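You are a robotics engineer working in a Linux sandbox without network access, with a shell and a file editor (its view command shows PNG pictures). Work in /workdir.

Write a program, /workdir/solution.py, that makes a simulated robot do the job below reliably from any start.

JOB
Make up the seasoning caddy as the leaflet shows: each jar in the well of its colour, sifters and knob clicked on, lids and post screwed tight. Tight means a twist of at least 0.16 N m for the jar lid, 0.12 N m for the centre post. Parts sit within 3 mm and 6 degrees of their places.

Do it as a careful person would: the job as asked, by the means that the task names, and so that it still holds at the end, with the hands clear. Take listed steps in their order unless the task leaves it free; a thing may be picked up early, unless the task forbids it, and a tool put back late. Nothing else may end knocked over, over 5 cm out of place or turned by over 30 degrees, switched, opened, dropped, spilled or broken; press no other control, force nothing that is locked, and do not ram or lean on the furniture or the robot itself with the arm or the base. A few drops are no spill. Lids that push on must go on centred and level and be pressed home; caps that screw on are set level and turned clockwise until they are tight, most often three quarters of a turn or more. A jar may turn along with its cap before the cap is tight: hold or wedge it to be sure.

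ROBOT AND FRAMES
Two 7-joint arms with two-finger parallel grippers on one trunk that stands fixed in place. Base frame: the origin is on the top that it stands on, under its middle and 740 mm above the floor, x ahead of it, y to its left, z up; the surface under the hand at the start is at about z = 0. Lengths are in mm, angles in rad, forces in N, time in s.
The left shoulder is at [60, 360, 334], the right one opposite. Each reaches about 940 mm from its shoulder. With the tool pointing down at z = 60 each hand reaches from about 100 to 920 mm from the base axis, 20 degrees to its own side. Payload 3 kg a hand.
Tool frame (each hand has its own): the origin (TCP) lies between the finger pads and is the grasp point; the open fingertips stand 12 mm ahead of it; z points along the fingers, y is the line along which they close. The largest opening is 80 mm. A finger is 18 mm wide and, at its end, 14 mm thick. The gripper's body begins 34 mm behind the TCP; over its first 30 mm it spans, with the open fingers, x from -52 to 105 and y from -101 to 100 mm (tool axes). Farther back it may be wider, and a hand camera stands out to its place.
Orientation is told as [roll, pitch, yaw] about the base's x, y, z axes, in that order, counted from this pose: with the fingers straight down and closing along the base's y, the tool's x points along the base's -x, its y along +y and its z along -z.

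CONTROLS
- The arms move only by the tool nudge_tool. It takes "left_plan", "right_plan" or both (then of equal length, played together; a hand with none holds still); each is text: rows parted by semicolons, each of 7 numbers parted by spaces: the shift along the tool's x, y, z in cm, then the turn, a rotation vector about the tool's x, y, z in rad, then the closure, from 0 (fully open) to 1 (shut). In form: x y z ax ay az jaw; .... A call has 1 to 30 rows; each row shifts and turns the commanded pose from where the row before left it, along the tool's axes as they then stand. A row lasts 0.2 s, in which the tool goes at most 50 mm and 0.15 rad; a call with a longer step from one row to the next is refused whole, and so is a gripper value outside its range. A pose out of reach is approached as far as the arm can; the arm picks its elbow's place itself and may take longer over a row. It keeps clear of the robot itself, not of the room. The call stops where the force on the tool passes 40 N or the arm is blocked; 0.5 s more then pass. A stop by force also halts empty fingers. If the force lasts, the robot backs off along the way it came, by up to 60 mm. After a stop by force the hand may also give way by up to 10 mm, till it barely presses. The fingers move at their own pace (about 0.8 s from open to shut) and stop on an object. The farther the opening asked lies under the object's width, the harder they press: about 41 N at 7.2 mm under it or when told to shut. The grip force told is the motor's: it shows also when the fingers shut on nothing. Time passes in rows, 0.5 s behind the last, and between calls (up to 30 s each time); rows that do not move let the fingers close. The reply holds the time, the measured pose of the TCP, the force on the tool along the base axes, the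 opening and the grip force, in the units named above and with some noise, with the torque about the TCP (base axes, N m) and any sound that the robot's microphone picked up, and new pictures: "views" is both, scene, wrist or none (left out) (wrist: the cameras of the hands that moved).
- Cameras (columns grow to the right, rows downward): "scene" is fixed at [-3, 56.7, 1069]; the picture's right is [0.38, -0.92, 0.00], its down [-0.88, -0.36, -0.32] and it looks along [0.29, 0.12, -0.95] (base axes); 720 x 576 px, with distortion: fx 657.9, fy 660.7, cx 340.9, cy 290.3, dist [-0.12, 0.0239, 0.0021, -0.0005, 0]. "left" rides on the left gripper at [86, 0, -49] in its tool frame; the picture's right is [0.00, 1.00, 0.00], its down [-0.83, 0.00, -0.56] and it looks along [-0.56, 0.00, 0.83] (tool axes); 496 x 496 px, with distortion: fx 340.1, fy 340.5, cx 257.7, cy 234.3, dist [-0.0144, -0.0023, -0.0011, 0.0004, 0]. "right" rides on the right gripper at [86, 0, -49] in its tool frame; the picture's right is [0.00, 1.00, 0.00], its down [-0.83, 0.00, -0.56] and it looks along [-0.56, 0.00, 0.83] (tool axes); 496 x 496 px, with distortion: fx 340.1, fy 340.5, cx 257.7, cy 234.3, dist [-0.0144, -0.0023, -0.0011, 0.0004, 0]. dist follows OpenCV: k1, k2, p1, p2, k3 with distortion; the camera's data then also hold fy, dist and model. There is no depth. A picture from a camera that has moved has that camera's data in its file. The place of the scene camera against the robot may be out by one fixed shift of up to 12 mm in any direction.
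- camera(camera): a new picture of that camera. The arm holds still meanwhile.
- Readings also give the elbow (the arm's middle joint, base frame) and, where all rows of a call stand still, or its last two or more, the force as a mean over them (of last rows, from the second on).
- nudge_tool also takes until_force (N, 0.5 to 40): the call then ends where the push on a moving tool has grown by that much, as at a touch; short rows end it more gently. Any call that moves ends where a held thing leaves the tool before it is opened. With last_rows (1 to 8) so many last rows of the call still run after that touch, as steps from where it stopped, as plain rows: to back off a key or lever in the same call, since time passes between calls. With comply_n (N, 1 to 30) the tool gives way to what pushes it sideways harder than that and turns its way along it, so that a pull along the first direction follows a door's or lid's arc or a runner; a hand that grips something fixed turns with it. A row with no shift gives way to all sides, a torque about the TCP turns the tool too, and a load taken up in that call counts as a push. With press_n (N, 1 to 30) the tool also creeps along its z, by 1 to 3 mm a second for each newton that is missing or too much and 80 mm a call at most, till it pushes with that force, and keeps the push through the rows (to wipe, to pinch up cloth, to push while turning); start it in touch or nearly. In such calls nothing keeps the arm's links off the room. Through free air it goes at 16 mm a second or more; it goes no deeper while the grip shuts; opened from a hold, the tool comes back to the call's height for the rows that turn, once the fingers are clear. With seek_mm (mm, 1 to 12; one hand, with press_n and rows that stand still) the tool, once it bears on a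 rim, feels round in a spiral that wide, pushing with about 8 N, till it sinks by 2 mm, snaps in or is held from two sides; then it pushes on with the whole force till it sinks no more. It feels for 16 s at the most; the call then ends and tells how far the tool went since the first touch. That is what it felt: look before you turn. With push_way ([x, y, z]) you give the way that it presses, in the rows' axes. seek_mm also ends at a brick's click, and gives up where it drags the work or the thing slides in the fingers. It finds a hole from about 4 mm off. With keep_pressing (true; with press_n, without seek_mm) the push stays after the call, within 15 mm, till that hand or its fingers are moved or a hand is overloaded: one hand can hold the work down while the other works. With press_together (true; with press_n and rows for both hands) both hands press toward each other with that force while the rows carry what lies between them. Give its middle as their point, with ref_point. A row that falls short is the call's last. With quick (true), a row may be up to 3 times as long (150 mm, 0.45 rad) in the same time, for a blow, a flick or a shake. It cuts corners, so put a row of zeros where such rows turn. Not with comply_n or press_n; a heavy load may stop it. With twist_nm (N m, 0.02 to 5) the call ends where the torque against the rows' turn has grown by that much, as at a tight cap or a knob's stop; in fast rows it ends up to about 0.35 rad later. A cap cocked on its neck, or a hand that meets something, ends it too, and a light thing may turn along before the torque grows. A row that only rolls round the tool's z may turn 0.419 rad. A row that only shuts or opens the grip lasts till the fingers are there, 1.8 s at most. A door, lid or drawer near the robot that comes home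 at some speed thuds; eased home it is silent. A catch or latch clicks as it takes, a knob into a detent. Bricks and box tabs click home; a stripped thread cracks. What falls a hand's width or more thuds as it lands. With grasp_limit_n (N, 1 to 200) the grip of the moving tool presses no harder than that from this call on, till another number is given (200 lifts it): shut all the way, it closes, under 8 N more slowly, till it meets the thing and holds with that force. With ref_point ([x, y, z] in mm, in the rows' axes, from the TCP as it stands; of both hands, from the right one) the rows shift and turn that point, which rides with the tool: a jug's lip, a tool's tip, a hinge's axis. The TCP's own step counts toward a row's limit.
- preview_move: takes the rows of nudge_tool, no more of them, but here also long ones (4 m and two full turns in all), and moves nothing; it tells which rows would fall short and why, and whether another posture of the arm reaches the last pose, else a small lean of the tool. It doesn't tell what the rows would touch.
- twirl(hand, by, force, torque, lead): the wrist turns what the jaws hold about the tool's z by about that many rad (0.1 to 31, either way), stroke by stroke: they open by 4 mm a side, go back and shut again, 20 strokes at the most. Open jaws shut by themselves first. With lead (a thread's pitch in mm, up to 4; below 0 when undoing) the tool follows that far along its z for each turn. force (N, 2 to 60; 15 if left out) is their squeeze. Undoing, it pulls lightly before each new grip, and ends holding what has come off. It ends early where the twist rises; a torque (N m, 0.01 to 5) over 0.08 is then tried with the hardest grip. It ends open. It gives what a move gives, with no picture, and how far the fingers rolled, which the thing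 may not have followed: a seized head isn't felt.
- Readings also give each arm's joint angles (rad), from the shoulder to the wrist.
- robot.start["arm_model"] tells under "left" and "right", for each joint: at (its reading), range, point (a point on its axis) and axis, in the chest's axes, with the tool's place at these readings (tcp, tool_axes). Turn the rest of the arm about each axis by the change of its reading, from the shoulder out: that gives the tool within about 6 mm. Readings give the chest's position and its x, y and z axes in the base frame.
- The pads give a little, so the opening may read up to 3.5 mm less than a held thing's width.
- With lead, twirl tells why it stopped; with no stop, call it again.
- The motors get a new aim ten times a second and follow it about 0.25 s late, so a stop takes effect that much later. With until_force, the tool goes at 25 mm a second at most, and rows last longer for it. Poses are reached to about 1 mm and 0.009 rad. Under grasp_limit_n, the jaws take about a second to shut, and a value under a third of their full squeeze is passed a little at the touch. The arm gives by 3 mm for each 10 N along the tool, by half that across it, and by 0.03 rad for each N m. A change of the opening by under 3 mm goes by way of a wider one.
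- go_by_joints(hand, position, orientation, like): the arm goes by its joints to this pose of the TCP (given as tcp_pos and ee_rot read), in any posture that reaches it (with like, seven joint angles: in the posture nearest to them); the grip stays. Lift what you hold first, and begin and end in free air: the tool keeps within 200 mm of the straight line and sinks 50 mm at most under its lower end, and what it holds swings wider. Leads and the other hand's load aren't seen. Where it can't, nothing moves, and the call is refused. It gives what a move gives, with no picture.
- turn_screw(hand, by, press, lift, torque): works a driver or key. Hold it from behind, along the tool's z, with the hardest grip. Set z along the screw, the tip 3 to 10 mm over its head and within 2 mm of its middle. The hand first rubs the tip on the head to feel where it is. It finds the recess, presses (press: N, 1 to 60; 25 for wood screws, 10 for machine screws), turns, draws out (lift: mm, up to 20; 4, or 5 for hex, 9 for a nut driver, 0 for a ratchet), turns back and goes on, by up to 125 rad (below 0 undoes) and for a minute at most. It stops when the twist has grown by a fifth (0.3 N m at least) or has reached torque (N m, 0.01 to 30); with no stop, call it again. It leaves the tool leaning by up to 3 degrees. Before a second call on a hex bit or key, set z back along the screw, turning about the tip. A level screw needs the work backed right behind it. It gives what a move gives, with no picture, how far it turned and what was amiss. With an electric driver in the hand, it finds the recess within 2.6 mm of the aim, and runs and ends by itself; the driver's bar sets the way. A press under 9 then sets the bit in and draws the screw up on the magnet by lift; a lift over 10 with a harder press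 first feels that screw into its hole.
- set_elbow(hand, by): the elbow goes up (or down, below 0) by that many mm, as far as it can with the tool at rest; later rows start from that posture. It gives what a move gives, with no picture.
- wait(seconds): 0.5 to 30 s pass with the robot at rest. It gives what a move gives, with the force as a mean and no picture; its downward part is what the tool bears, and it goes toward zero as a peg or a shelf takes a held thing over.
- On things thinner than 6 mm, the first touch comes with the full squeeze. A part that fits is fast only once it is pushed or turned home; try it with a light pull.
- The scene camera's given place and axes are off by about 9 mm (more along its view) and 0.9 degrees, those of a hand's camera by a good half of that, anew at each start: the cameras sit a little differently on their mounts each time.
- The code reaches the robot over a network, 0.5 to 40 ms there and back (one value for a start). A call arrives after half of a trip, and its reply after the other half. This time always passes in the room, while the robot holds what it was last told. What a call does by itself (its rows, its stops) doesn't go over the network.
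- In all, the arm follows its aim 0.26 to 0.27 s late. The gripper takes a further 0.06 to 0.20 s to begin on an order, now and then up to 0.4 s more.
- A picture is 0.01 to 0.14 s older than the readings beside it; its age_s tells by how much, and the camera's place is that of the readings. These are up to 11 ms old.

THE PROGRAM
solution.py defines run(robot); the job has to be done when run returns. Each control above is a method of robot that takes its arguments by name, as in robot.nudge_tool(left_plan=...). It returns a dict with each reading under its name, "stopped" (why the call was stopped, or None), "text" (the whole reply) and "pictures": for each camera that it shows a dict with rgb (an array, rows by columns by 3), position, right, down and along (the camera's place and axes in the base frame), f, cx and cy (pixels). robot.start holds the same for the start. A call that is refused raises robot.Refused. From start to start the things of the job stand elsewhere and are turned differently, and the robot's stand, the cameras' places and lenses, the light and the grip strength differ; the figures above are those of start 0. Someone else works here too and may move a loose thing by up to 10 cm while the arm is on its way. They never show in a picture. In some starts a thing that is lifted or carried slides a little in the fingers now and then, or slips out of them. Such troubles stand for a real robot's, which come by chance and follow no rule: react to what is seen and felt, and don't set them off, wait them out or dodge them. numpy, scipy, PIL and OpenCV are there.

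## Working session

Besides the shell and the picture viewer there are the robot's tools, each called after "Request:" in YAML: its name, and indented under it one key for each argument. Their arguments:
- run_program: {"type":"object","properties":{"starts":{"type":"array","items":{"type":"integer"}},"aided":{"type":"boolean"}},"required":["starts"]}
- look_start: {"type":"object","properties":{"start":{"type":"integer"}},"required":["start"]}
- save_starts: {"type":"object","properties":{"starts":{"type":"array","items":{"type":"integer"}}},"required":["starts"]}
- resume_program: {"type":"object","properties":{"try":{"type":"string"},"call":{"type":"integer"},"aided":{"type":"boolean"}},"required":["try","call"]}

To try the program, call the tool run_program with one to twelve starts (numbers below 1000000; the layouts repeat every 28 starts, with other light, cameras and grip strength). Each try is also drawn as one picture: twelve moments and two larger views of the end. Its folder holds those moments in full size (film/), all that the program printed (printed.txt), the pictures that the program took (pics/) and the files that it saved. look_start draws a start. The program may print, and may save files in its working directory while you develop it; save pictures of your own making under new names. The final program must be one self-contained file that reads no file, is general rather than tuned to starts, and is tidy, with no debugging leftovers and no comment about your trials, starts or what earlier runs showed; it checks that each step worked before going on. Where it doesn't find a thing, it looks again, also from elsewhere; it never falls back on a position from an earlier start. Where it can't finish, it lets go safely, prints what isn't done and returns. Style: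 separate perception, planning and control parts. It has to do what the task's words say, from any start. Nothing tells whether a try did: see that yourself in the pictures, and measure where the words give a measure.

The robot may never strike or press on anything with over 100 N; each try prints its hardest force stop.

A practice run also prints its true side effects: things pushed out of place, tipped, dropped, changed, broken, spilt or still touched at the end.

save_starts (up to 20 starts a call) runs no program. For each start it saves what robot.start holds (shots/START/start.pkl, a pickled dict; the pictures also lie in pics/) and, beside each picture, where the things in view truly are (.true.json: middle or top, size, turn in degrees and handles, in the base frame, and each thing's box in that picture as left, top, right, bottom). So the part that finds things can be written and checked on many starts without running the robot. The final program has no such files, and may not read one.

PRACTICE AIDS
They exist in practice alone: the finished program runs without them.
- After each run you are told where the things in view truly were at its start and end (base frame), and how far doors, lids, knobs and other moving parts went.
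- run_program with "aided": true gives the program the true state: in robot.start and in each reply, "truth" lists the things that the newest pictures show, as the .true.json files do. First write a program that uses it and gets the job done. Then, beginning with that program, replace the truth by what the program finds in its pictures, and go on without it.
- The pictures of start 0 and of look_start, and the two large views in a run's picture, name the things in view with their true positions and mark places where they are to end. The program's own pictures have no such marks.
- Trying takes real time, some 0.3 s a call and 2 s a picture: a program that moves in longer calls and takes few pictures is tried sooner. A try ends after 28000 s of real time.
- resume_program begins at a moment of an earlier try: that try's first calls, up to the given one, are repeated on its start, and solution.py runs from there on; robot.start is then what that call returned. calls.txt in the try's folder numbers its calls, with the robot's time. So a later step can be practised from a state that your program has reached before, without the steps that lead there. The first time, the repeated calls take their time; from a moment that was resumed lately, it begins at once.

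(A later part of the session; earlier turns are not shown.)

```bash
cd /workdir; cat src/s6_skills.py src/s7_job.py
```

```text
# ======================================================================================================
# Control: travelling and looking
# ======================================================================================================

CRUISE, BLIND_CRUISE = 120.0, 300.0         # how high the hand and its load travel, after and before the survey
SEARCH_ORDER = [colour + " jar" for colour in COLOURS] + ["post", "knob", "lid", "sifter"]


class Missing(Trouble):
    """A part is not where it was believed to be."""

    def __init__(self, part):
        super().__init__(f"the {part.name} is not where it was")
        self.part = part


class Stuck(Missing):
    """No hand can get at a part where it is believed to be."""

    def __str__(self):
        return f"the {self.part.name} cannot be brought to its place"


class Dropped(Trouble):
    """A part has left the fingers about this place."""

    def __init__(self, part, spot):
        super().__init__(f"the {part.name} slipped out of the fingers")
        self.spot = spot


@dataclass(eq=False)
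class Load:
    """A part in a hand; poses are in the tool frame."""
    hand: str
    part: Part
    pose: np.ndarray
    looks_like: np.ndarray      # its pose as the hand's camera made it out
    last_felt: np.ndarray       # where (base frame) the fingers last felt it
    sag: float = 0.0            # how much lower it may hang than it seems to

    @property
    def grasp(self):
        tool = inverse(self.pose)
        return Grasp(tool[2, 3], np.arctan2(-tool[0, 2], -tool[2, 2]), tool[0, 3])

    def balls(self):
        return carry_balls(self.pose, self.part.shape.balls)


class Scout:
    """Moves the arms through the room, one at a time, and finds things with their cameras."""

    def __init__(self, robot):
        self.rig, self.rng = Rig(robot), np.random.default_rng(0)
        self.scene = Scene(np.concatenate([self.rig.balls(hand) for hand in HANDS]), self.rng)
        self.planner = Planner(self.scene, self.rig.joints)
        pictures = robot.start["pictures"]
        self.cameras = {hand: Camera(inverse(self.rig.tool(hand)) @ given_pose(pictures[hand])) for hand in HANDS}
        self.survey_views = [self.view(hand, pictures[hand]) for hand in HANDS]
        self.cruise, self.parked, self.load = BLIND_CRUISE, set(), None
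        self.bumps = {hand: [] for hand in HANDS}       # postures in which an arm has met something unknown

    def view(self, hand, picture=None):
        """A picture of a hand's camera, with what the robot itself and the leaflets hide in it."""
        view = View(picture or self.rig.picture(hand), self.cameras[hand], self.rig.tool(hand))
        fingers = self.rig.balls(hand)[-2 * len(FINGER_BALLS):] + [0, 0, 0, 2]
        links = ARMS[hand].balls(self.rig.joints(hand))[0][LINK_OF_BALL < 4]
        view.fixed_depth = view.depth_with(np.concatenate([
            fingers, links, self.rig.balls(other_hand(hand)), balls_at(STAND[::3], 10),
            balls_at(self.scene.leaflets, 8)]))
        return view

    def check_load(self):
        load = self.load
        here = self.rig.tool(load.hand)[:3, 3]
        if not self.rig.holds(load.hand):
            raise Dropped(load.part, (load.last_felt + here) / 2)
        load.last_felt = here

    def back_off(self, hand, origin, aim):
        """Takes an arm back that has met something between two postures, and notes an obstacle there."""
        arm, here = ARMS[hand], self.rig.joints(hand)
        heading = unit((arm.tool(here + 0.05 * (aim - origin)) - arm.tool(here))[:3, 3])
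        obstacle = place(arm.tool(here), HAND_BALLS[:, :3]) + 25 * heading
        self.scene.clutter = np.r_[self.scene.clutter, obstacle]
        self.bumps[hand].append(here)
        self.rig.glide(hand, origin)
        if sum(map(len, self.bumps.values())) > 2:
            raise Unsafe("the arms keep meeting things that were not seen")

    def travel(self, hand, goals):
        """Takes an arm to the first of these postures that it finds a way to; returns that one's index."""
        self.parked.discard(hand)
        load = self.load if self.load and self.load.hand == hand else None
        room, refused = self.planner.room(hand, other_joints=self.rig.joints(other_hand(hand))), []
        for index, goal in [*enumerate(goals[:4])] * 2:
            way = Route(room, self.rig.joints(hand), goal, self.rig.opening(hand), load and load.balls(),
                        self.cruise, refused + self.bumps[hand], self.rng).find()
            for joints in way:
                before = self.rig.joints(hand)
                try:
                    self.rig.glide(hand, joints)
                except Refusal:
                    refused.append(joints)
                    break
                except Bump:
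                    self.planner.barred[hand].append(goal)
                    self.back_off(hand, before, joints)
                    raise
                if load:
                    self.check_load()
                if joints is way[-1]:
                    return index
        self.planner.barred[hand] += list(goals[:4])
        raise Trouble(f"there is no way for the {hand} arm")

    def park(self, hand):
        if hand not in self.parked:
            self.travel(hand, plan_rest(Room(hand, self.scene.points(), self.scene.walls, None)))
            self.parked.add(hand)
            self.planner.rest[hand] = self.rig.joints(hand)

    def go(self, hand, goals):
        self.park(other_hand(hand))
        return self.travel(hand, goals)

    def look(self, target, distances, hands=HANDS, unlike=(), **manner):
        """A view of a place from the first distance that allows one, unlike the given views; or None."""
        eyes = [view.pose[:3, 3] for view in unlike]
        for distance in distances:
            plans = {hand: plan_look(self.planner.room(hand), self.cameras[hand].mount, np.asarray(target, float),
                                     distance, self.rig.joints(hand), self.rig.opening(hand), eyes, **manner)
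                     for hand in hands}
            for hand in sorted(filter(plans.get, hands), key=lambda h: plans[h][0][0] + (h in self.parked)):
                try:
                    self.go(hand, [joints for _, joints in plans[hand]])
                    return self.view(hand)
                except Trouble:
                    continue
        return None

    def look_around(self, target, distances, count, hands=HANDS):
        """Views of a place from several sides."""
        views = []
        for _ in range(count):
            views += filter(None, [self.look(target, distances, hands, views)])
        return views

    def scan(self, rows, distance, first_y):
        """Views of the whole table from above; each hand works outwards as far as it sees the table go on."""
        views = []
        for hand, side in zip(HANDS, (1, -1)):
            for step in range(5):
                y = first_y + side * 250 * (step + (side > 0))
                _, left, right = self.scene.table.extent()
                if step and not right + 100 < y < left - 30:
                    break
                for x in rows[::(-1) ** step]:
                    views += filter(None, [self.look([x, y, 0], [distance], [hand], floor=self.cruise, steep=2.5)])
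                self.scene.map_table(self.survey_views + views)
        self.survey_views += views
        return views

    def survey(self):
        """Maps the table, finds the parts and learns how the cameras sit."""
        for hand, side in (("right", -1), ("left", 1)):
            self.park(other_hand(hand))
            tools = shift([360, side * 330, 430]) @ rot_z(side * np.array([1.2, 1.0, 1.4])) @ TOOL_DOWN
            costs, postures = self.planner.room(hand).best_postures(tools)
            self.go(hand, postures[np.isfinite(costs)])
            self.survey_views.append(self.view(hand))
            self.scene.map_table(self.survey_views)
        self.scan((450, 170), 470, 0)
        views = self.survey_views
        align_cameras(views, list(self.cameras.values()))
        self.scene.map_table(views)
        self.scene.map_leaflets(views)
        if not self.scene.find_caddy(views) and not self.scene.find_caddy(self.scan((310,), 400, -125)):
            raise Trouble("the caddy is nowhere to be seen")
        for name in SEARCH_ORDER:
            self.scene.find(name, views)
        self.scene.map_clutter(views)
        self.cruise = CRUISE
        self.parked.clear()
        self.scene.calibrate(views + self.close_views("right") + self.close_views("left"), list(self.cameras.values()))
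        self.park("right")

    def close_views(self, hand):
        """Views from all round the caddy and a small part, which tell how a hand's camera sits."""
        views = self.look_around(self.scene.caddy.middle, (220, 300, 400), 3, [hand])
        small = [part for part in self.scene.parts if part.stands and part.kind in ("sifter", "lid")]
        for part in sorted(small, key=lambda part: abs(length((part.middle - SHOULDER[hand])[:2]) - 480))[:1]:
            views += self.look_around(part.middle, (160, 220), 3, [hand])
        return views

    def search(self, name, around):
        """Looks for a lacking part near a place, from more and more sides, then all over the table."""
        if around is not None:
            views = []
            for distances in ((220, 300, 380), (220, 300, 380), (320, 400), (420, 500)):
                views += filter(None, [self.look([*around[:2], 20], distances, unlike=views)])
                if len(views) > 1 and self.scene.find(name, views, around, 60 * len(views)):
                    return
        for rows, first_y in (((330, 90), -125), ((540, 250), -60)):
            if self.scene.find(name, self.scan(rows, 400, first_y)):
                return
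        raise Trouble(f"a {name} is nowhere to be seen")

    def find_caddy_again(self, reach):
        for distances in ((260, 340, 420), (400, 480)):
            views = self.look_around(self.scene.caddy.middle, distances, 2)
            if views and self.scene.refind_caddy(views, reach):
                return
        raise Trouble("the caddy is not where it was")


# ======================================================================================================
# Control: handling the parts
# ======================================================================================================

class Fit(NamedTuple):
    """How a kind of part goes on.  Heights count from its final place."""
    entry: float                # where it meets what it goes on
    push: float                 # the force that it gets
    rest: float = 0.0           # where a threaded part rests before it is turned
    pitch: float = 0.0
    twist: float = 0.0          # the torque (N m) that it gets


FITS = {"jar": Fit(18.0, 6), "sifter": Fit(6.5, 14), "knob": Fit(11.0, 16),
        "lid": Fit(18.6, 5, rest=5.0, pitch=4.0, twist=0.38), "post": Fit(12.0, 5, rest=3.0, pitch=1.0, twist=0.27)}


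class Fitter(Scout):
    """Picks parts up and fits them."""

    def reach_for(self, part, hold, shut=False):
        """Brings the open fingers round a part, or the shut ones to it; returns its pose, turned to suit the grasp."""
        hand, top = hold.hand, self.scene.pile(part)[-1]
        before, stood = top.pose, part.stands
        self.rig.set_opening(hand, 0 if shut else opening_for(part))
        self.go(hand, [hold.approach])
        if not self.scene.confirm(top, self.view(hand)):
            raise Missing(part)
        motion = top.pose @ inverse(before)
        tool = clear_of_floor(motion @ hold.tool, part)
        if angle_between(tool, hold.tool) > 0.13 or length((tool - hold.tool)[:3, 3]) > 12 or stood > part.stands:
            raise Trouble(f"the {part.name} lies otherwise than it seemed from afar")
        legs = [(tool @ shift(-UP * back), pace) for back, pace in ((APPROACH - 8, 4), (6, 5), (0, 2))]
        try:
            if not self.rig.sweep(hand, legs, until_force=5):
                self.rig.trim(hand, tool, 1.0)
            elif self.rig.distance(hand, tool) < 3:
                self.rig.trim(hand, self.rig.tool(hand) @ shift(-1.5 * UP))
            else:
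                raise Trouble(f"the fingers met something on their way to the {part.name}")
        except Trouble:
            part.sights = []
            self.planner.barred[hand].append(hold.joints)
            self.rig.sweep(hand, [(tool @ shift(-UP * APPROACH), 8)])
            raise
        return motion @ hold.pose

    def grip(self, hand, part, askew=False):
        self.rig.set_opening(hand, 0)
        if not self.rig.grips(hand, part.kind, askew):
            self.let_go(hand, part.kind)
            raise Missing(part)

    def let_go(self, hand, kind):
        self.rig.set_opening(hand, max(OPENING[kind], self.rig.opening(hand) + 10))
        self.rig.slide(hand, -APPROACH * self.rig.tool(hand)[:3, 2])

    def take_up(self, hand, part, pose):
        """Notes a gripped part as the load: the pads have squared it up and centred it between them."""
        tool = self.rig.tool(hand)
        pose = inverse(tool) @ pose
        pose = turned_onto(pose[:3, 1], np.array([0, 1, 0])) @ pose
        pose[1, 3] = 0
        self.scene.parts = [other for other in self.scene.parts if other is not part]
        self.load = Load(hand, part, pose, held_pose(part.name, pose, self.view(hand), tool, False), tool[:3, 3])

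    def pick(self, part, hold):
        pose = self.reach_for(part, hold)
        self.grip(hold.hand, part, askew=True)
        self.take_up(hold.hand, part, pose)
        for offset in hold.exit:
            self.rig.slide(hold.hand, offset)
        self.check_load()

    def view_past_load(self):
        """A view from the loaded hand; it also shows whether the load has slid in the fingers."""
        load = self.load
        self.check_load()
        view, tool = self.view(load.hand), self.rig.tool(load.hand)
        seen = held_pose(load.part.name, load.looks_like, view, tool)
        slide = seen @ inverse(load.looks_like)
        cloud = place(load.pose, load.part.shape.cloud)
        if length(place(slide, cloud) - cloud).max() > 1.5:
            load.pose, load.looks_like = slide @ load.pose, seen
        view.fixed_depth = view.depth_with(carry_balls(tool, load.balls()))
        return view

    def load_offset(self, pose):
        """From a pose to where the load is."""
        return (self.rig.tool(self.load.hand) @ self.load.pose - pose)[:3, 3]

    def lower(self, pose, entry, force):
        """Lowers the load till it bears with a force, gently from `entry` above a pose on."""
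        load = self.load
        tool, early = pose @ inverse(load.pose), 22 if load.part.shape.height > 50 else 8
        self.rig.trim(load.hand, shift(UP * (entry + early + load.sag)) @ tool)
        near, beyond = (shift(UP * height) @ tool for height in (entry + 3, -9))
        self.rig.sweep(load.hand, [(near, 4), (beyond, max(1.2, (entry + 12) / 16))], until_force=force)
        self.check_load()

    def leave_load(self, pose, base=None):
        part, self.load = self.load.part, None
        part.pose, part.base, part.sights = pose, base, []
        self.scene.parts.append(part)

    def set_down(self, holds=()):
        """Stands the load on a free spot of the table."""
        load = self.load
        holds = holds or sorted(self.planner.table_holds(load.hand, load.part, [load.grasp]), key=lambda h: h.cost)
        if not holds:
            raise Trouble(f"there is no room to put the {load.part.name} down")
        pose = holds[self.go(load.hand, [hold.hover for hold in holds])].pose
        self.view_past_load()
        self.lower(pose, 4, 4)
        height = self.load_offset(pose)[2]
        if height > load.sag + 7:
            load.sag = height
            self.scene.clutter = np.r_[self.scene.clutter, place(pose, grid([-20, 20], [-20, 20], [10]))]
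            self.rig.slide(load.hand, HOVER * UP)
            raise Trouble(f"the {load.part.name} met something above the table")
        self.leave_load(at_rest(Part(load.part.name, pose)))
        self.let_go(load.hand, load.part.kind)

    def shove(self, part, hold):
        """Drags or pushes a part over the table with the shut fingers; returns about where it has gone."""
        hand, rig = hold.hand, self.rig
        on_top = fingertips(hold.tool, 0)[:, 2].min() > part.middle[2] + 5
        self.reach_for(part, hold, shut=True)
        if on_top:
            rig.slide(hand, -12 * UP, 1.5, until_force=3)
        rig.slide(hand, hold.exit[0], 4, **rig.pressing(hand, 6) if on_top else {"until_force": 12})
        spot = part.middle + 0.8 * (rig.tool(hand) - hold.tool)[:3, 3]
        self.scene.parts.remove(part)
        rig.slide(hand, -APPROACH * rig.tool(hand)[:3, 2], 8)
        return spot

    def turn_over(self):
        """Hands a load that is held by its foot over to the other hand."""
        load = self.load
        giver, taker, part = load.hand, other_hand(load.hand), load.part
        giving, taking = self.planner.handover(giver, part.name, inverse(load.pose))
        self.go(giver, [giving])
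        self.rig.set_opening(taker, OPENING[part.kind])
        self.travel(taker, [taking])
        self.view_past_load()
        pose = self.rig.tool(giver) @ load.pose @ rot_z(np.pi / 2)
        tool = pose @ grasps_of(part.name, "fitting")[0].tool
        if not self.rig.sweep(taker, [(tool @ shift(-UP * 50), 5), (tool, 4)], until_force=5):
            self.rig.set_opening(taker, 0)
        if not self.rig.grips(taker, part.kind):
            self.let_go(taker, part.kind)
            raise Trouble(f"the {taker} hand could not take the {part.name}")
        self.let_go(giver, part.kind)
        self.take_up(taker, part, pose)

    def sight_seat(self, seat):
        """Checks the seat's place, and the load's, from above the seat."""
        view, scene = self.view_past_load(), self.scene
        if not scene.confirm(seat.base, view):
            if not scene.refind_caddy([view], 12):
                raise Missing(seat.base)
            scene.confirm(seat.base, view)

    def insert(self, pose):
        """Pushes the load into a pose, feeling for the way in if it bears on a rim.  Returns its pose, if it is in."""
        hand, fit = self.load.hand, FITS[self.load.part.kind]
        clicks = self.load.part.kind in ("sifter", "knob")

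        def is_in():
            clicked = any("snap" in sound for sound in self.rig.sounds)
            return clicks and clicked or self.load_offset(pose)[2] < (1.5 if clicks else 3.5)

        self.rig.sounds.clear()
        self.lower(pose, fit.entry - fit.rest, fit.push)
        if is_in():
            return pose
        self.rig.feel_in(hand, max(fit.push, 10))
        self.check_load()
        return shift(self.load_offset(pose) * [1, 1, 0]) @ pose if is_in() else None

    def mount(self, seat, holds):
        """Brings the load to its seat, fits it there and lets go."""
        hand, part, fit = self.load.hand, self.load.part, FITS[self.load.part.kind]
        offsets = [inverse(seat.pose) @ hold.pose @ shift(UP * fit.rest) for hold in holds]
        chosen = self.go(hand, [hold.hover for hold in holds])
        for _ in range(2):
            self.sight_seat(seat)
            aim = seat.pose @ offsets[chosen]
            tool = aim @ inverse(self.load.pose)
            if lean(inverse(holds[chosen].tool) @ tool) > 0.12 or not self.rig.grips(hand, part.kind):
                raise Trouble(f"the {part.name} has shifted in the fingers")
            pose = self.insert(aim)
            if pose is not None:
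                self.leave_load(pose, seat.base)
                part.turned, part.slack = 0.0, fit.pitch > 0
                return self.screw(hand, part) if part.slack else self.let_go(hand, part.kind)
            self.rig.slide(hand, UP * max(HOVER - fit.rest - self.load_offset(aim)[2], 10), 6)
        raise Trouble(f"the {part.name} does not go on")

    def grip_anew(self, hand, part, way):
        """Opens the fingers, turns as far as can be about a part on its thread, and grips it again."""
        angle, (_, tilt, yaw) = way * self.planner.free_turn(hand, part, way), angles_of(self.rig.tool(hand))
        grasp = min(grasps_of(part.name, "fitting"), key=lambda grasp: abs(grasp.tilt - tilt))
        self.rig.set_opening(hand, OPENING[part.kind] + 5)
        if grasp.tilt:
            self.rig.turn(hand, part.middle, angle, 0.12)
        else:
            self.rig.roll(hand, -angle)
        self.rig.trim(hand, shift(part.pose[:3, 3]) @ rot_z(yaw + angle) @ grasp.tool, 0.8)
        self.rig.set_opening(hand, 0)
        if not self.rig.grips(hand, part.kind):
            raise Missing(part)

    def stroke(self, hand, part, angle, pace, limit=None):
        """Turns a part on its thread by up to an angle, clockwise if below 0.  Tells whether the twist met a limit."""
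        way, fit, rig = np.sign(angle), FITS[part.kind], self.rig
        if self.planner.free_turn(hand, part, way) < min(abs(angle), 0.5):
            self.grip_anew(hand, part, -way)
        angle, before = way * min(abs(angle), self.planner.free_turn(hand, part, way)), rig.tool(hand)
        options = {"twist_nm": max(limit - rig.torque(hand), 0.1), "press_n": 4} if limit else {}
        stop = rig.turn(hand, part.middle, angle, pace, **options) if abs(angle) > 0.15 else "no room"
        made = -way * angle_between(before, rig.tool(hand))
        sunk = np.clip(np.array([part.turned, part.turned + made]) * fit.pitch / TURN, 0, fit.rest)
        part.pose, part.turned = shift(UP * (sunk[0] - sunk[1])) @ part.pose, part.turned + made
        if "torque" in stop or limit and rig.torque(hand) > limit:
            return True
        if stop or abs(made) < 0.1:
            self.planner.barred[hand].append(rig.joints(hand))
            raise Trouble(f"the {hand} hand cannot turn the {part.name} on from there")
        return False

    def screw(self, hand, part):
        """Turns a gripped part clockwise, briskly at first and slowly at the end, till it is tight; then lets go."""
        fit, resisted = FITS[part.kind], False
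        full = fit.rest / fit.pitch * TURN
        try:
            while part.slack and part.turned < 2 * full:
                if not resisted and part.turned < full - 1.4:
                    resisted = self.stroke(hand, part, part.turned - full + 1, 0.1, 0.6 * fit.twist)
                elif not self.stroke(hand, part, -0.45, 0.015, fit.twist):
                    resisted = False
                elif part.turned > 0.8 * full:
                    part.slack = False
                else:
                    break
            if part.slack:
                self.take_off(hand, part)
                raise Trouble(f"the {part.name} did not sit right on its thread")
        finally:
            if not self.load:
                self.let_go(hand, part.kind)

    def take_off(self, hand, part):
        """Unscrews a gripped part and lifts it; it is the load again if it has come free."""
        part.turned = min(part.turned, 1.2 * FITS[part.kind].rest / FITS[part.kind].pitch * TURN)
        while part.turned > -0.8:
            self.stroke(hand, part, max(part.turned, 0) + 1.2, 0.1)
        tool = self.rig.tool(hand)
        if self.rig.slide(hand, HOVER * UP, 3, until_force=6):
            self.rig.sweep(hand, [(tool, 3)], until_force=8)
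        else:
            part.base, part.slack = None, False
            self.take_up(hand, part, shift(HOVER * UP + part.pose[:3, 3]) @ rot_z(angles_of(tool)[2]))

    def tighten(self, part):
        """Takes hold of a part that was left slack on its thread, and screws it on."""
        hold = cheapest([hold for hand in HANDS for hold in self.planner.picks(hand, part, "fitting", part.stack())])
        if not hold:
            raise Trouble(f"the slack {part.name} is out of reach")
        self.reach_for(part, hold)
        self.grip(hold.hand, part)
        self.screw(hold.hand, part)

    def move_caddy(self, jar, hold, motions):
        """Drags the caddy over the table by a jar in its well."""
        hand = hold.hand
        self.reach_for(jar, hold)
        self.grip(hand, jar)
        start = self.rig.tool(hand)
        tools = np.concatenate([[start], shift(2 * UP) @ motions @ start])
        try:
            self.rig.sweep(hand, [(tool, 10.5) for tool in tools[1:]])
        finally:
            moved = self.rig.tool(hand) @ inverse(start) @ self.scene.caddy.pose
            yaw = np.arctan2(moved[1, 0], moved[0, 0])
            self.scene.move(self.scene.caddy, shift(moved[:3, 3] * [1, 1, 0]) @ rot_z(yaw))
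            self.let_go(hand, "jar")
        self.find_caddy_again(24)


# ======================================================================================================
# The job
# ======================================================================================================

STEPS = ("jar", "sifter", "lid", "post", "knob")        # the leaflet's order
PATIENCE = 15                                           # setbacks that one of these steps may have


class Job(Fitter):
    """Makes up the caddy, and recovers from what goes wrong on the way."""

    def __init__(self, robot):
        super().__init__(robot)
        self.last_seen = {}         # where a part of some name went missing

    def carry_out(self, move):
        self.pick(move.part, move.pick)
        if move.seat:
            self.mount(move.seat, move.puts)
        elif move.puts:
            self.set_down(move.puts)
        else:
            self.turn_over()
            self.set_down()

    def advance(self, kind):
        """Makes one move towards filling the seats for a kind of part."""
        scene, planner = self.scene, self.planner
        seats = scene.open_seats(kind)
        if scene.slack_parts():
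            return self.tighten(scene.slack_parts()[0])
        puts = {key: holds for key in product(HANDS, seats) if (holds := planner.seat_holds(*key))}
        in_reach = {seat for _, seat in puts}
        last_handle = kind == "lid" and len(in_reach) == 1 and (len(seats) > 1 or not planner.middle_in_reach())
        if last_handle and (turn := planner.caddy_move(seats)):
            return self.move_caddy(*turn)
        for name in {seat.name for seat in in_reach}:
            if not scene.loose(name) or name in self.last_seen:
                return self.search(name, self.last_seen.pop(name, None))
        if move := planner.next_move(puts):
            return self.carry_out(move)
        if len(in_reach) < len(seats) and (turn := planner.caddy_move([s for s in seats if s not in in_reach])):
            return self.move_caddy(*turn)
        stuck = [part for part in scene.parts if not part.base and part.name in {seat.name for seat in in_reach}]
        for part in stuck:
            if hold := planner.shove(part):
                return self.search(part.name, self.shove(part, hold))
        raise Stuck(stuck[self.rng.integers(len(stuck))]) if stuck else Trouble(f"no place for a {kind} is in reach")

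    def recover(self, trouble):
        """Frees the hands after a setback, and looks for what has gone missing."""
        if self.load:
            hand, part = self.load.hand, self.load.part
            self.rig.wait()
            try:
                self.check_load()
                self.set_down()
            except Dropped as drop:
                self.last_seen[part.name], self.load = drop.spot, None
                self.rig.set_opening(hand, OPENING[part.kind])
        if isinstance(trouble, Missing):
            part = trouble.part
            if self.scene.caddy in part.stack():
                self.find_caddy_again(108)
            else:
                self.scene.parts.remove(part)
                self.last_seen[part.name] = part.middle

    def fit_all(self, kind):
        setbacks, trouble = 0, None
        for _ in range(40):
            try:
                if trouble:
                    self.recover(trouble)
                    trouble = None
                if not self.scene.open_seats(kind) and not self.scene.slack_parts():
                    return
                self.advance(kind)
            except (Trouble, ValueError, IndexError) as setback:
                print(f"Setback: {setback}")
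                setbacks, trouble = setbacks + (4 if isinstance(setback, Stuck) else 1), trouble or setback
                if setbacks > PATIENCE:
                    break
        raise Trouble(f"the {kind} step was given up")

    def withdraw(self):
        """Puts down what is held and takes both hands clear."""
        for action in [self.set_down] * bool(self.load) + [partial(self.park, hand) for hand in HANDS]:
            try:
                action()
            except (Trouble, Unsafe) as trouble:
                print(f"While withdrawing: {trouble}")

    def report(self):
        mounted = [part.name for part in self.scene.parts if part.base and not part.slack]
        undone = [f"{NEEDED[name] - mounted.count(name)} x {name}" for name in SEARCH_ORDER
                  if mounted.count(name) < NEEDED[name]]
        print("Not fitted: " + ", ".join(undone) if undone else "The caddy is made up.")


def run(robot):
    job = Job(robot)
    try:
        job.survey()
        for kind in STEPS:
            job.fit_all(kind)
    except (Trouble, Unsafe) as trouble:
        print(f"Stopped: {trouble}")
    finally:
        job.withdraw()
        job.report()
```

```bash
cd /workdir; cat src/s4b_plan.py src/s5_rig.py
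```

```text
# ======================================================================================================
# Planning: grasps, and which part goes where next
# ======================================================================================================

WIDTH = {"jar": 43.6, "sifter": 38.0, "lid": 46.0, "post": 21.3, "knob": 37.2}          # between the pads
OPENING = {kind: width + 15 for kind, width in WIDTH.items()}
GRASP_HEIGHTS = {"jar": (70, 50, 30), "sifter": (14,), "lid": (15,), "post": (112, 80, 45), "knob": (19,)}
APPROACH, HOVER = 55.0, 42.0                # the hand comes from so far along its fingers; a load from so high
UPRIGHT_REACH = (312.0, 755.0)              # from a shoulder's axis, where the hand works well pointing down


class Grasp(NamedTuple):
    """A way to hold a part across its y axis: the TCP's z in its frame, the hand's tilt, the TCP's x."""
    height: float
    tilt: float
    aside: float = 0.0

    @property
    def tool(self):
        return shift([self.aside, 0, self.height]) @ rot_y(self.tilt) @ TOOL_DOWN


@lru_cache
def grasps_of(name, style):
    """The grasps of a part that leave it clear of the gripper's body.

    Styles: "fitting" for its seat; "wide" and "low" to stand it up; "across" to leave it lying; "foot" if it
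    is upside down.  Low grasps may be off the middle.
    """
    kind = name.split()[-1]
    shape, heights = SHAPES[name], GRASP_HEIGHTS[kind]
    heights, tilts = {
        "fitting": (heights[:1], np.array([0] if kind in ("sifter", "lid") else [0, 1, -1, 2, -2]) * 0.2),
        "wide": (heights[:1], np.arange(-5, 6) * 0.2),
        "low": (heights, np.arange(-8, 9) * 0.15),
        "across": (heights, [way * (np.pi / 2 + 0.3 * step) for way in (1, -1) for step in range(-3, 4)]),
        "foot": ([shape.height - heights[0]], np.pi + np.arange(-5, 6) * 0.2)}[style]
    asides = np.array([0, 1, -1] if style == "low" else [0]) * (12.0 if shape.square else 6.0)
    grasps = [Grasp(*way) for way in product(heights, tilts, asides)]
    return [grasp for grasp in grasps if place(inverse(grasp.tool), shape.cloud)[:, 2].min() > -31]


def opening_for(part):
    """How wide the fingers come to a part; a lying jar may be rolled on to a corner."""
    return OPENING[part.kind] + 7 * (part.lies and part.shape.square)


def fingertips(tools, opening):
    return place(tools, grid([-9, 9], np.array([-12, 0, 0, 12]) + np.array([-1, -1, 1, 1]) * opening / 2, [12]))


def clear_of_floor(tools, part):
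    """Tool poses lifted until the open fingertips stay above what the part lies on."""
    lowest = fingertips(tools, opening_for(part))[..., 2].min(-1)
    return shift(np.maximum(0, max(part.floor, 0) + 1 - lowest)[..., None] * UP) @ tools


def beyond_reach(points, hands=HANDS):
    """By how much places lie outside the rings in which the hands work pointing down, or in the other arm's lee."""
    beyond = []
    for hand in hands:
        reach, other = (spot[..., :2] - SHOULDER[hand][:2] for spot in (points, SHOULDER[other_hand(hand)]))
        radius = length(reach)
        passing = length(reach * np.clip(reach @ other / radius ** 2, 0, 1)[..., None] - other)
        beyond.append(np.max([UPRIGHT_REACH[0] - radius, radius - UPRIGHT_REACH[1], 275 - passing], 0))
    return np.maximum(0, np.min(beyond, 0))


@dataclass(eq=False)
class Hold:
    """One hand at a part that rests somewhere."""
    hand: str
    grasp: Grasp
    pose: np.ndarray            # the part's, turned by its symmetry to suit the grasp
    tool: np.ndarray
    joints: np.ndarray
    approach: np.ndarray        # the posture drawn back along the fingers
    exit: list                  # the shifts that take the part out of its place
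    hover: np.ndarray           # the posture at their end
    cost: float

    def cost_after(self, other):
        return self.cost + 0.2 * abs(self.joints - other.joints).max()


@dataclass(eq=False)
class Move:
    """A part to pick up, and where it is to go: a seat, a spot on the table, or (with no puts) the other hand."""
    part: Part
    pick: Hold
    puts: list = ()             # the holds that would do at the goal, the best first
    seat: Seat = None

    @property
    def cost(self):
        return self.pick.cost + sum(put.cost_after(self.pick) for put in self.puts[:1])


def cheapest(options):
    return min(options, key=lambda option: option.cost, default=None)


def paired(part, picks, puts, seat=None):
    moves = [Move(part, pick, sorted((put for put in puts if put.grasp == pick.grasp),
                                     key=lambda put: put.cost_after(pick)), seat) for pick in picks]
    return [move for move in moves if move.puts]


def way_out(room, joints, tool, part, cramped):
    """The shifts that free a gripped part, and the posture at their end; a cramped one may first go aside."""
    rise = HOVER * UP
    asides = place(rot_z(np.arange(8) * TURN / 8), np.array([[55, 0, BOARD + 2]]))[:, 0] if cramped else []
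    for shifts in [[rise]] + [[aside, rise] for aside in sorted(asides, key=lambda aside: aside @ tool[:3, 2])]:
        motions = np.eye(4)[None]
        for offset in shifts:
            motions = np.concatenate([motions, straight(motions[-1], offset)])
        gaps = room.gap(carry_balls(motions, part.balls()))
        if gaps.min() > min(gaps[0] - 3, 0):
            path = room.free_path(joints, motions[1:] @ tool, WIDTH[part.kind])
            if len(path) == len(motions) - 1:
                return shifts, path[-1]
    return None


def fingertip_poses(points):
    """Tool poses, turned and tilted in many ways, that have the lowest edge of the shut fingers at these points."""
    yaw, tilt = grid(np.arange(16) * TURN / 16, [0, 0.3, 0.6, 0.8, 1.0]).T
    turns = rot_z(yaw) @ rot_y(tilt) @ TOOL_DOWN @ shift(-np.c_[-9 * np.sign(tilt), 0 * tilt, 12 + 0 * tilt])
    return (shift(points)[:, None] @ turns).reshape(-1, 4, 4)


def pushing_poses(part, way, floor):
    """Tool poses from which the shut fingers, and they alone, meet a part when they go this way."""
    cloud, across = part.cloud(), np.cross(UP, way)
    ahead, beside = np.array([way, across]) @ (cloud - part.middle).T
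    level = np.r_[part.middle[:2], floor + min(part.shape.height / 3, 8)]
    asides = [-16, 0, 16] if part.lies and part.shape.square else [0]
    tips = [level + (ahead[abs(beside - aside) < 8].min() - back) * way + aside * across
            for aside, back in product(asides, (8, 16, 24))]
    tools = fingertip_poses(np.array(tips))
    balls = carry_balls(shift(14 * way) @ tools, hand_balls(0))
    gaps = cKDTree(cloud).query(balls[..., :3], distance_upper_bound=40)[0] - balls[..., 3]
    return tools[(gaps[:, :len(HAND_BALLS)].min(1) > 0) & (gaps[:, len(HAND_BALLS):].min(1) < -3)]


def dragging_poses(part, way):
    """Tool poses from which the shut fingers, let down on a low part, take it along this way.

    They bear on a flat top, or reach over the crest of a lying post.
    """
    axis, above = part.pose[:3, 2], np.r_[part.middle[:2], part.cloud()[:, 2].max() + 5]
    if part.kind == "post" and part.lies and abs(axis @ way) < 0.5:
        tools = fingertip_poses(above - 6 * (way + UP) + np.outer([0, -20, 20], axis))
        return tools[(tools[:, :3, 2] @ way < -0.5) & (abs(tools[:, :3, 1] @ axis) > 0.88)]
    offsets = {"lid": [0], "sifter": [0], "jar": [0, -20, 12] if part.lies else []}.get(part.kind, [])
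    return fingertip_poses(above + np.outer(offsets, axis))


class Planner:
    """Chooses holds and moves for one arm at a time; the other one waits in its rest posture."""

    def __init__(self, scene, joints_of):
        self.scene, self.joints_of = scene, joints_of
        self.rest = dict.fromkeys(HANDS)
        self.barred = {hand: [] for hand in HANDS}      # postures that have not worked out

    def room(self, hand, without=(), other_joints=None, cramped=None):
        """The room for one arm.  It has smaller margins round a cramped part, and no wall where that lies."""
        other_joints = self.rest[other_hand(hand)] if other_joints is None else other_joints
        walls, margins = self.scene.walls, ()
        if cramped:
            walls = np.r_[np.maximum(walls[:2], cramped.cloud()[:, :2].max(0)) + 9, walls[2]]
            margins = (8, self.scene.floors_near(cramped.middle, 110).max())
        return Room(hand, self.scene.points(without), walls, other_joints, self.barred[hand], *margins)

    def holds(self, hand, part, grasps, without, near=None, each=2, cramped=False):
        """The best ways, `each` for every grasp, in which a hand can be at a part and take it away.

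        A cramped jar may be met askew.
        """
        if length(part.middle - SHOULDER[hand]) > 1020:
            return []
        room, opening = self.room(hand, without, cramped=cramped and part), opening_for(part)
        if part.shape.square:
            ways = grid(np.arange(4) * TURN / 4, [0, 0.3, -0.3] if cramped else [0], range(len(grasps)))
        else:
            level_y = np.arctan2(part.pose[2, 1], part.pose[2, 0])
            ways = grid(level_y + np.arange(24) * TURN / 24, [0], range(len(grasps)))
        turns, skews, indices = ways[:, 0], ways[:, 1], ways[:, 2].astype(int)
        poses = part.pose @ rot_z(turns)
        exact = poses @ rot_z(skews) @ np.array([grasp.tool for grasp in grasps])[indices]
        tools = clear_of_floor(exact, part)
        lift = (tools - exact)[:, 2, 3]
        usable = np.flatnonzero((lift < (4.5 if part.kind == "sifter" else 8)) & (tools[:, 2, 2] < -0.35))
        gaps = room.hand_gap(tools[usable, None] @ shift(-UP * np.linspace(0, APPROACH, 4)[:, None]), opening).min(1)
        usable, gaps = usable[gaps > 1.5], gaps[gaps > 1.5]
        tips = fingertips(tools, opening)
        on_board = tips[..., 2] < self.scene.table.lookup(ndimage.maximum_filter(self.scene.floor, 3), tips)
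        costs, postures = room.best_postures(tools[usable], near)
        _, tilts, asides = np.array(grasps)[indices].T
        unsure = 6 * on_board.mean(1) + lift / 4 + 10 * abs(skews) + 3 * (asides != 0)
        unsure += 20 * abs(tilts) * (part.floor > CADDY_TOP - 5)
        costs += np.maximum(0, 14 - gaps) / 4 + (unsure + 5 * (1 + tools[:, 2, 2]) + 8 * abs(tools[:, 2, 1]))[usable]
        found = []
        for cost, joints, i in sorted(zip(costs, postures, usable), key=lambda option: option[0]):
            grasp, tool = grasps[indices[i]], tools[i]
            if np.isfinite(cost) and sum(hold.grasp == grasp for hold in found) < each and len(found) < 16:
                back = room.free_path(joints, straight(tool, -APPROACH * tool[:3, 2]), opening)
                out = len(back) == 4 and way_out(room, joints, tool, part, cramped)
                if out:
                    found.append(Hold(hand, grasp, poses[i], tool, joints, back[-1], *out, cost + len(out[0])))
        return found

    def picks(self, hand, part, style, ignoring=(), **manner):
        without = self.scene.pile(part) + list(ignoring)
        return self.holds(hand, part, grasps_of(part.name, style), without, self.joints_of(hand), **manner)

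    def seat_holds(self, hand, seat):
        return self.holds(hand, Part(seat.name, seat.pose), grasps_of(seat.name, "fitting"), seat.base.stack(), each=4)

    def middle_in_reach(self):
        """Whether a hand that points straight down can fit the post."""
        seat, = seats_for("post", self.scene.parts)
        return any(hold.grasp.tilt == 0 for hand in HANDS for hold in self.seat_holds(hand, seat))

    def direct_moves(self, part, puts, ignoring=()):
        """The moves of a level part straight to a seat; `puts` maps a hand and a seat to its holds there."""
        moves = []
        for hand in HANDS if part.stands else ():
            seats = [seat for other, seat in puts if other == hand and seat.name == part.name]
            picks = self.picks(hand, part, "fitting", ignoring, each=3) if seats else []
            moves += [move for seat in seats for move in paired(part, picks, puts[hand, seat], seat)]
        return moves

    def spots(self, part, hand, room_needed, shunned):
        """Free spots, the handiest first, where a hand may leave a part."""
        spots, room = self.scene.free_spots([part])
        cost = (beyond_reach(spots, [hand]) / 60 + beyond_reach(spots) / 20 - np.minimum(room, 110) / 40
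                + length(spots - part.middle) / 500 + np.maximum(0, spots[:, 0] - 450) / 100
                + np.maximum(0, 290 - length(spots - shunned[:, None])).sum(0) / 50)
        usable = (room > room_needed) & (beyond_reach(spots) < 30)
        chosen = []
        for spot in spots[usable][np.argsort(cost[usable])]:
            if len(chosen) < 14 and all(length(spot - other) > 90 for other in chosen):
                chosen.append(spot)
        return chosen

    def table_holds(self, hand, part, grasps, useful=lambda there: True, upright=True, shunned=()):
        """Holds that leave a part on a free spot of the table where it is of use; upright, or leaning as it does."""
        poses = rot_z(np.arange(3 if part.shape.square else 1) * np.pi / 6)
        if not upright:
            poses = rot_z(np.arange(8) * TURN / 8) @ shift(-np.r_[part.middle[:2], part.floor]) @ part.pose
        room_needed = 95 if part.lies and not upright else 56
        for spot in self.spots(part, hand, room_needed, np.array([self.scene.caddy.middle, *shunned])):
            found = []
            for there in (Part(part.name, pose) for pose in shift(spot) @ poses):
                holds = self.holds(hand, there, grasps, [part])
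                found += holds if holds and useful(Part(part.name, at_rest(there))) else []
            if found:
                return found
        return []

    def relocation(self, part, useful=lambda there: True, shunned=()):
        """A move that stands an ill-placed part on a useful spot, or is a first step to that."""
        if part.pose[2, 2] < -0.5:
            return cheapest([Move(part, pick) for hand in HANDS for pick in self.picks(hand, part, "foot")])

        def can_be_stood_up(there):
            return any(self.picks(hand, there, "wide", [part]) for hand in HANDS)

        as_it_is = [] if part.stands else [("across" if part.lies else "low", False)]
        for style, upright in [("wide", True), ("low", True)] + as_it_is:
            moves = []
            for hand in HANDS:
                picks = self.picks(hand, part, style, cramped=style != "wide")
                if picks:
                    puts = self.table_holds(hand, part, sorted({pick.grasp for pick in picks}),
                                            can_be_stood_up if style == "across" else useful, upright, shunned)
                    moves += paired(part, picks, puts)
            if moves:
                return cheapest(moves)
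        return None

    def clearance(self, part):
        """A move that takes away a loose neighbour which keeps the hands from a part."""
        near = [other for other in self.scene.parts if other is not part and not other.base
< truncated lines 289-292 >
...s(ignoring):
            return sum(len(self.picks(*way, ignoring, cramped=True)) for way in product(HANDS, [part], styles))

        as_it_is = ways(())
        for blockers in [[other] for other in near] + [near]:
            if ways(blockers) > as_it_is:
                moves = filter(None, (self.relocation(other, shunned=[part.middle]) for other in blockers))
                return cheapest(moves)
        return None

    def next_move(self, puts):
        """The best move of a loose part towards one of these seats, or None."""
        names = {seat.name for _, seat in puts}
        parts = [part for part in self.scene.parts if part.name in names and not part.base]
        move = cheapest([move for part in parts for move in self.direct_moves(part, puts)])
        for part in parts:
            move = move or self.relocation(part, partial(self.direct_moves, puts=puts, ignoring=[part]))
        for part in parts:
            move = move or self.clearance(part)
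        return move

    def ways_off(self, part):
        """Free ways over the table, as rows of motions, that take a part out of its corner; the best first."""
        room, ways = self.room(HANDS[0], [part], cramped=part), []
        style = "across" if part.lies else "foot" if part.pose[2, 2] < 0 else "wide"
        for angle in np.arange(16) * TURN / 16:
            motions = shift(np.arange(0, 166, 15)[:, None] * [np.cos(angle), np.sin(angle), 0])
            floors = self.scene.table.lookup(self.scene.floor, place(motions, part.cloud())).max(1)
            gaps, middles = room.gap(carry_balls(motions, part.balls())), place(motions, part.middle[None])[:, 0]
            free = (floors <= floors[0]) & (gaps > min(gaps[0] - 3, 15)) & (middles[:, 0] > min(middles[0, 0] - 1, 40))
            openness = np.minimum(STAND_TREE.query(middles)[0], (room.walls[:2] - middles[:, :2]).min(1) + 60)
            for end in {min(end, np.argmin(np.r_[free, False]) - 1) for end in (4, 7, 11)} - {-1, 0, 1}:
                there = Part(part.name, motions[end] @ part.pose)
                in_reach = any(self.picks(hand, there, style, [part], each=1) for hand in HANDS)
                ways.append((openness[end] - openness[0] + in_reach * (200 - 8 * end), motions[:end + 1]))
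        return [motions for worth, motions in sorted(ways, key=lambda way: -way[0]) if worth > 25]

    def shove(self, part):
        """A hold from which the shut fingers can drag or push a part that no hand can grip out of its corner."""
        floor = self.scene.floors_near(part.middle, 60).max()
        rooms = {hand: [self.room(hand, without, cramped=part) for without in ([part], ())] for hand in HANDS}
        ways = self.ways_off(part)
        for motions, drag in [*product(ways, [True]), *product(ways, [False])]:
            holds, offset = [], motions[-1, :3, 3]
            poses = dragging_poses(part, unit(offset)) if drag else pushing_poses(part, unit(offset), floor)
            for hand, (room, beside) in rooms.items():
                tools = poses[(beside.hand_gap(poses, 0) > 2.5) & (room.hand_gap(motions[-1] @ poses, 0) > 2.5)]
                costs, postures = beside.best_postures(tools, self.joints_of(hand))
                costs += 5 * abs(tools[:, 2, 2] + 0.9)
                for i in np.argsort(costs)[:min(np.isfinite(costs).sum(), 6)]:
                    back = straight(np.eye(4), -APPROACH * tools[i, :3, 2])
                    before = beside.free_path(postures[i], back @ tools[i], 0)
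                    after = room.free_path(postures[i], np.concatenate([motions, back @ motions[-1]]) @ tools[i], 0)
                    if len(before) == 4 and len(after) == len(motions) + 4:
                        holds.append(Hold(hand, None, part.pose, tools[i], postures[i], before[-1], [offset],
                                          after[-1], costs[i]))
            if holds:
                return cheapest(holds)
        return None

    def handover(self, giver, name, grasp):
        """Where the other hand can take a part that is held by its foot: the postures of giver and taker."""
        taker, opening = other_hand(giver), OPENING[name.split()[-1]]
        x, y, z, yaw, roll = grid([330, 420, 510], [-80, 0, 80], [400, 470], [-0.6, 0, 0.6], np.arange(8) * TURN / 8).T
        poses = shift(np.c_[x, y, z]) @ rot_z(yaw) @ rot_x(np.sign(SHOULDER[giver][1]) * np.pi / 2) @ rot_z(roll)
        tools = {giver: poses @ grasp, taker: poses @ rot_z(np.pi / 2) @ grasps_of(name, "fitting")[0].tool}
        rooms = {hand: Room(hand, self.scene.points(), self.scene.walls, None, self.barred[hand]) for hand in HANDS}
        costs, joints = zip(*[rooms[hand].best_postures(tools[hand]) for hand in (giver, taker)])
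        for i in np.argsort(sum(costs))[:40]:
            tool, beside_giver = tools[taker][i], self.room(taker, (), joints[0][i])
            path = rooms[taker].free_path(joints[1][i], straight(tool, -90 * tool[:3, 2]), opening)
            if np.isfinite(sum(costs)[i]) and len(path) == 4 and beside_giver.arm_gap(path[-1]) > 0:
                return joints[0][i], path[-1]
        raise Trouble(f"the hands cannot meet to turn the {name} over")

    def free_turn(self, hand, part, way):
        """How far the hand can turn about a mounted part's axis from where it is, clockwise if `way` is -1."""
        room, joints = self.room(hand, part.stack()), self.joints_of(hand)
        tools = about(part.middle, rot_z(way * np.arange(1, 31) * 0.1)) @ room.arm.tool(joints)
        return max(0.1 * len(room.free_path(joints, tools, OPENING[part.kind] + 5)) - 0.1, 0)

    def caddy_shifts(self):
        """Straight shifts of the caddy through free room that bring its middle within reach, and no shift."""
        scene, centre = self.scene, self.scene.caddy.pose[:2, 3]
        things = np.r_[scene.points(scene.pile(scene.caddy)), STAND]
        tree = cKDTree(np.r_[things[things[:, 2] < 120], scene.table.cells[scene.floor.ravel() > 0]][:, :2])
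        shifts = grid(np.arange(-120, 121, 8), np.arange(-120, 121, 8))
        gaps = tree.query(centre + np.linspace(0, 1, 6)[:, None, None] * shifts)[0] - scene.caddy.shape.half_width
        free = gaps.min(0) > min(gaps[0, 0] - 1, 8)
        cost = beyond_reach(centre + shifts) + length(shifts) / 5 + np.maximum(0, 20 - gaps[-1]) / 2
        return [np.zeros(3)] + [np.r_[offset, 0] for offset in shifts[free][np.argsort(cost[free])[:7:3]]]

    def caddy_move(self, seats):
        """A way to turn and shift the caddy, by a jar without a lid, so that more of these seats come in reach.

        Returns the jar, the hold on it and the motions (base frame) to go through, or None.
        """
        caddy, places = self.scene.caddy, np.array([seat.pose[:3, 3] for seat in seats])
        places = np.r_[places, [caddy.pose[:3, 3]] * 2]
        carried = self.scene.pile(caddy)
        lidded = [part.stack()[-2] for part in carried if part.kind == "lid"]

        def worth(motions):
            beyond = beyond_reach(place(motions, places))
            return (beyond == 0).sum(-1) - np.minimum(beyond, 150).sum(-1) / 400

        ways = []
        for offset, way in product(self.caddy_shifts(), (1, -1)):
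            turns = about(caddy.pose[:3, 3] + offset, rot_z(way * np.arange(0.1, 3.5, 0.1))) @ shift(offset)
            motions = np.concatenate([straight(np.eye(4), offset, int(length(offset) / 10) + 1), turns])
            idle = length(place(motions, places) - places).max(1) < 30
            ways.append((motions, np.where(idle, -np.inf, worth(motions) - np.arange(len(motions)) / 100)))
        best, option = worth(np.eye(4)) - 0.05, None
        for hand, jar in product(HANDS, [part for part in carried if part.kind == "jar" and part not in lidded]):
            room = self.room(hand, carried)
            for hold, (motions, values) in product(self.picks(hand, jar, "fitting", each=4), ways):
                values = values - hold.cost / 30
                if values.max() > best:
                    path = room.free_path(hold.joints, motions[:values.argmax() + 1] @ hold.tool, OPENING["jar"])
                    for end in np.argsort(-values[:len(path)])[:4]:
                        tool = motions[end] @ hold.tool
                        away = room.free_path(path[end], straight(tool, -APPROACH * tool[:3, 2]), OPENING["jar"])
                        if values[end] > best and len(away) == 4:
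                            best, option = values[end], (jar, hold, motions[:end + 1])
        return option


# ======================================================================================================
# Control: the robot's calls
# ======================================================================================================

class Refusal(Trouble):
    """The robot turned a call down; nothing has moved."""


class Bump(Trouble):
    """An arm has met something on its way."""


class Rig:
    """The robot's controls, with its latest readings."""

    def __init__(self, robot):
        self.robot, self.state = robot, robot.start
        self.jaw = {hand: min(max(1 - self.opening(hand) / 80, 0), 1) for hand in HANDS}
        self.sounds = []

    def tool(self, hand):
        return pose_from_reading(self.state[hand + "_tcp_pos"], self.state[hand + "_ee_rot"])

    def joints(self, hand):
        return np.array(self.state[hand + "_joint angles"])

    def opening(self, hand):
        return self.state[hand + "_opening"]

    def torque(self, hand):
        """The twist that works against a clockwise turn of the hand, seen from above."""
        return max(self.state[hand + "_torque"][2], 0.0)

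    def holds(self, hand):
        """Whether there is anything between the shut fingers."""
        return self.jaw[hand] == 1 and self.opening(hand) > 8

    def grips(self, hand, kind, askew=False):
        """Whether the shut fingers are as far apart as a part of this kind is wide, or as a jar is askew."""
        excess = self.opening(hand) - WIDTH[kind]
        return self.holds(hand) and -3.5 < excess < (14.5 if askew and kind == "jar" else 3.5)

    def distance(self, hand, tool):
        """How far the tool is from a pose; a turn counts as it shows 50 mm from the TCP."""
        return max(length((self.tool(hand) - tool)[:3, 3]), 50 * angle_between(self.tool(hand), tool))

    def balls(self, hand):
        """Balls that fill an arm, its hand and its fingers."""
        return np.concatenate([ARMS[hand].balls(self.joints(hand))[0],
                               carry_balls(self.tool(hand), hand_balls(self.opening(hand)))])

    def _call(self, control, **arguments):
        try:
            reply = getattr(self.robot, control)(**arguments)
        except self.robot.Refused as refusal:
            raise Refusal(f"{control} was refused: {refusal}") from None
        if "left_tcp_pos" in reply:
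            self.state = reply
        if reply.get("heard"):
            self.sounds.append(str(reply["heard"]))
        return reply

    def picture(self, hand):
        return self._call("camera", camera=hand)["pictures"][hand]

    def wait(self):
        self._call("wait", seconds=1.0)

    def glide(self, hand, joints, tool=None):
        """Goes by the joints to a posture, or to a tool pose in the posture nearest to it."""
        tool = ARMS[hand].tool(joints) if tool is None else tool
        reply = self._call("go_by_joints", hand=hand, position=tool[:3, 3].tolist(),
                           orientation=angles_of(tool).tolist(), like=np.asarray(joints).tolist())
        if any(word in str(reply["stopped"]) for word in ("force", "blocked")):
            raise Bump(f"the {hand} arm met something")
        if reply["stopped"] or self.distance(hand, tool) > 6:
            raise Trouble(f"the {hand} arm did not arrive: {reply['stopped']}")

    def trim(self, hand, tool, within=0.6):
        """Goes a short way to a tool pose; by the joints, which is the more exact, if the robot will."""
        try:
            for _ in range(2):
                if self.distance(hand, tool) > within:
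                    self.glide(hand, self.joints(hand), tool)
        except Refusal:
            if self.sweep(hand, [(tool, 3)], until_force=8):
                raise Trouble(f"the {hand} hand met something") from None

    def nudge(self, hand, steps, **options):
        """Plays steps (poses relative to the tool), in as few calls as may be; tells why, if one was stopped."""
        rows = [" ".join(f"{number:.5f}" for number in (*(untwist(step) / [10, 10, 10, 1, 1, 1]), self.jaw[hand]))
                for step in steps]
        for first in range(0, len(rows), 30):
            reply = self._call("nudge_tool", **{hand + "_plan": "; ".join(rows[first:first + 30])}, **options)
            if reply["stopped"]:
                return str(reply["stopped"])
        return ""

    def sweep(self, hand, legs, **options):
        """Goes straight from pose to pose; each comes with its pace in mm per row."""
        here, steps = self.tool(hand), []
        for goal, pace in legs:
            change = untwist(inverse(here) @ goal)
            rows = int(max(length(change[:3]) / pace, length(change[3:]) / min(pace / 100, 0.14))) + 1
            between = twist(np.linspace(0, 1, rows + 1)[:, None] * change)
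            here, steps = goal, steps + list(inverse(between[:-1]) @ between[1:])
        stopped = self.nudge(hand, steps, **options)
        if not stopped and self.distance(hand, here) > 10:
            raise Trouble(f"the {hand} arm fell short of its aim")
        return stopped

    def slide(self, hand, offset, pace=12.0, **options):
        """Shifts the tool by an offset given in base axes."""
        return self.sweep(hand, [(shift(offset) @ self.tool(hand), pace)], **options)

    def turn(self, hand, centre, angle, pace, **options):
        """Turns the tool about the upright line through a point, by `pace` rad per row."""
        rows, tool = int(abs(angle) / pace - 1e-6) + 1, self.tool(hand)
        return self.nudge(hand, [inverse(tool) @ about(centre, rot_z(angle / rows)) @ tool] * rows, **options)

    def roll(self, hand, angle):
        """Turns the tool briskly about its own axis."""
        rows = int(abs(angle) / 0.38) + 1
        self.nudge(hand, [rot_z(angle / rows)] * rows)

    def pressing(self, hand, force):
        """The options that make a move push straight down with a force."""
        return {"press_n": force, "push_way": (-self.tool(hand)[2, :3]).tolist()}

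    def feel_in(self, hand, force):
        """Pushes down and feels round for a way in."""
        self.nudge(hand, [np.eye(4)] * 3, seek_mm=4, **self.pressing(hand, force))

    def set_opening(self, hand, opening):
        jaw = min(max(1 - opening / 80, 0), 1)
        if jaw != self.jaw[hand] or opening and abs(self.opening(hand) - opening) > 3:
            self.jaw[hand] = jaw
            self.nudge(hand, [np.eye(4)])
```

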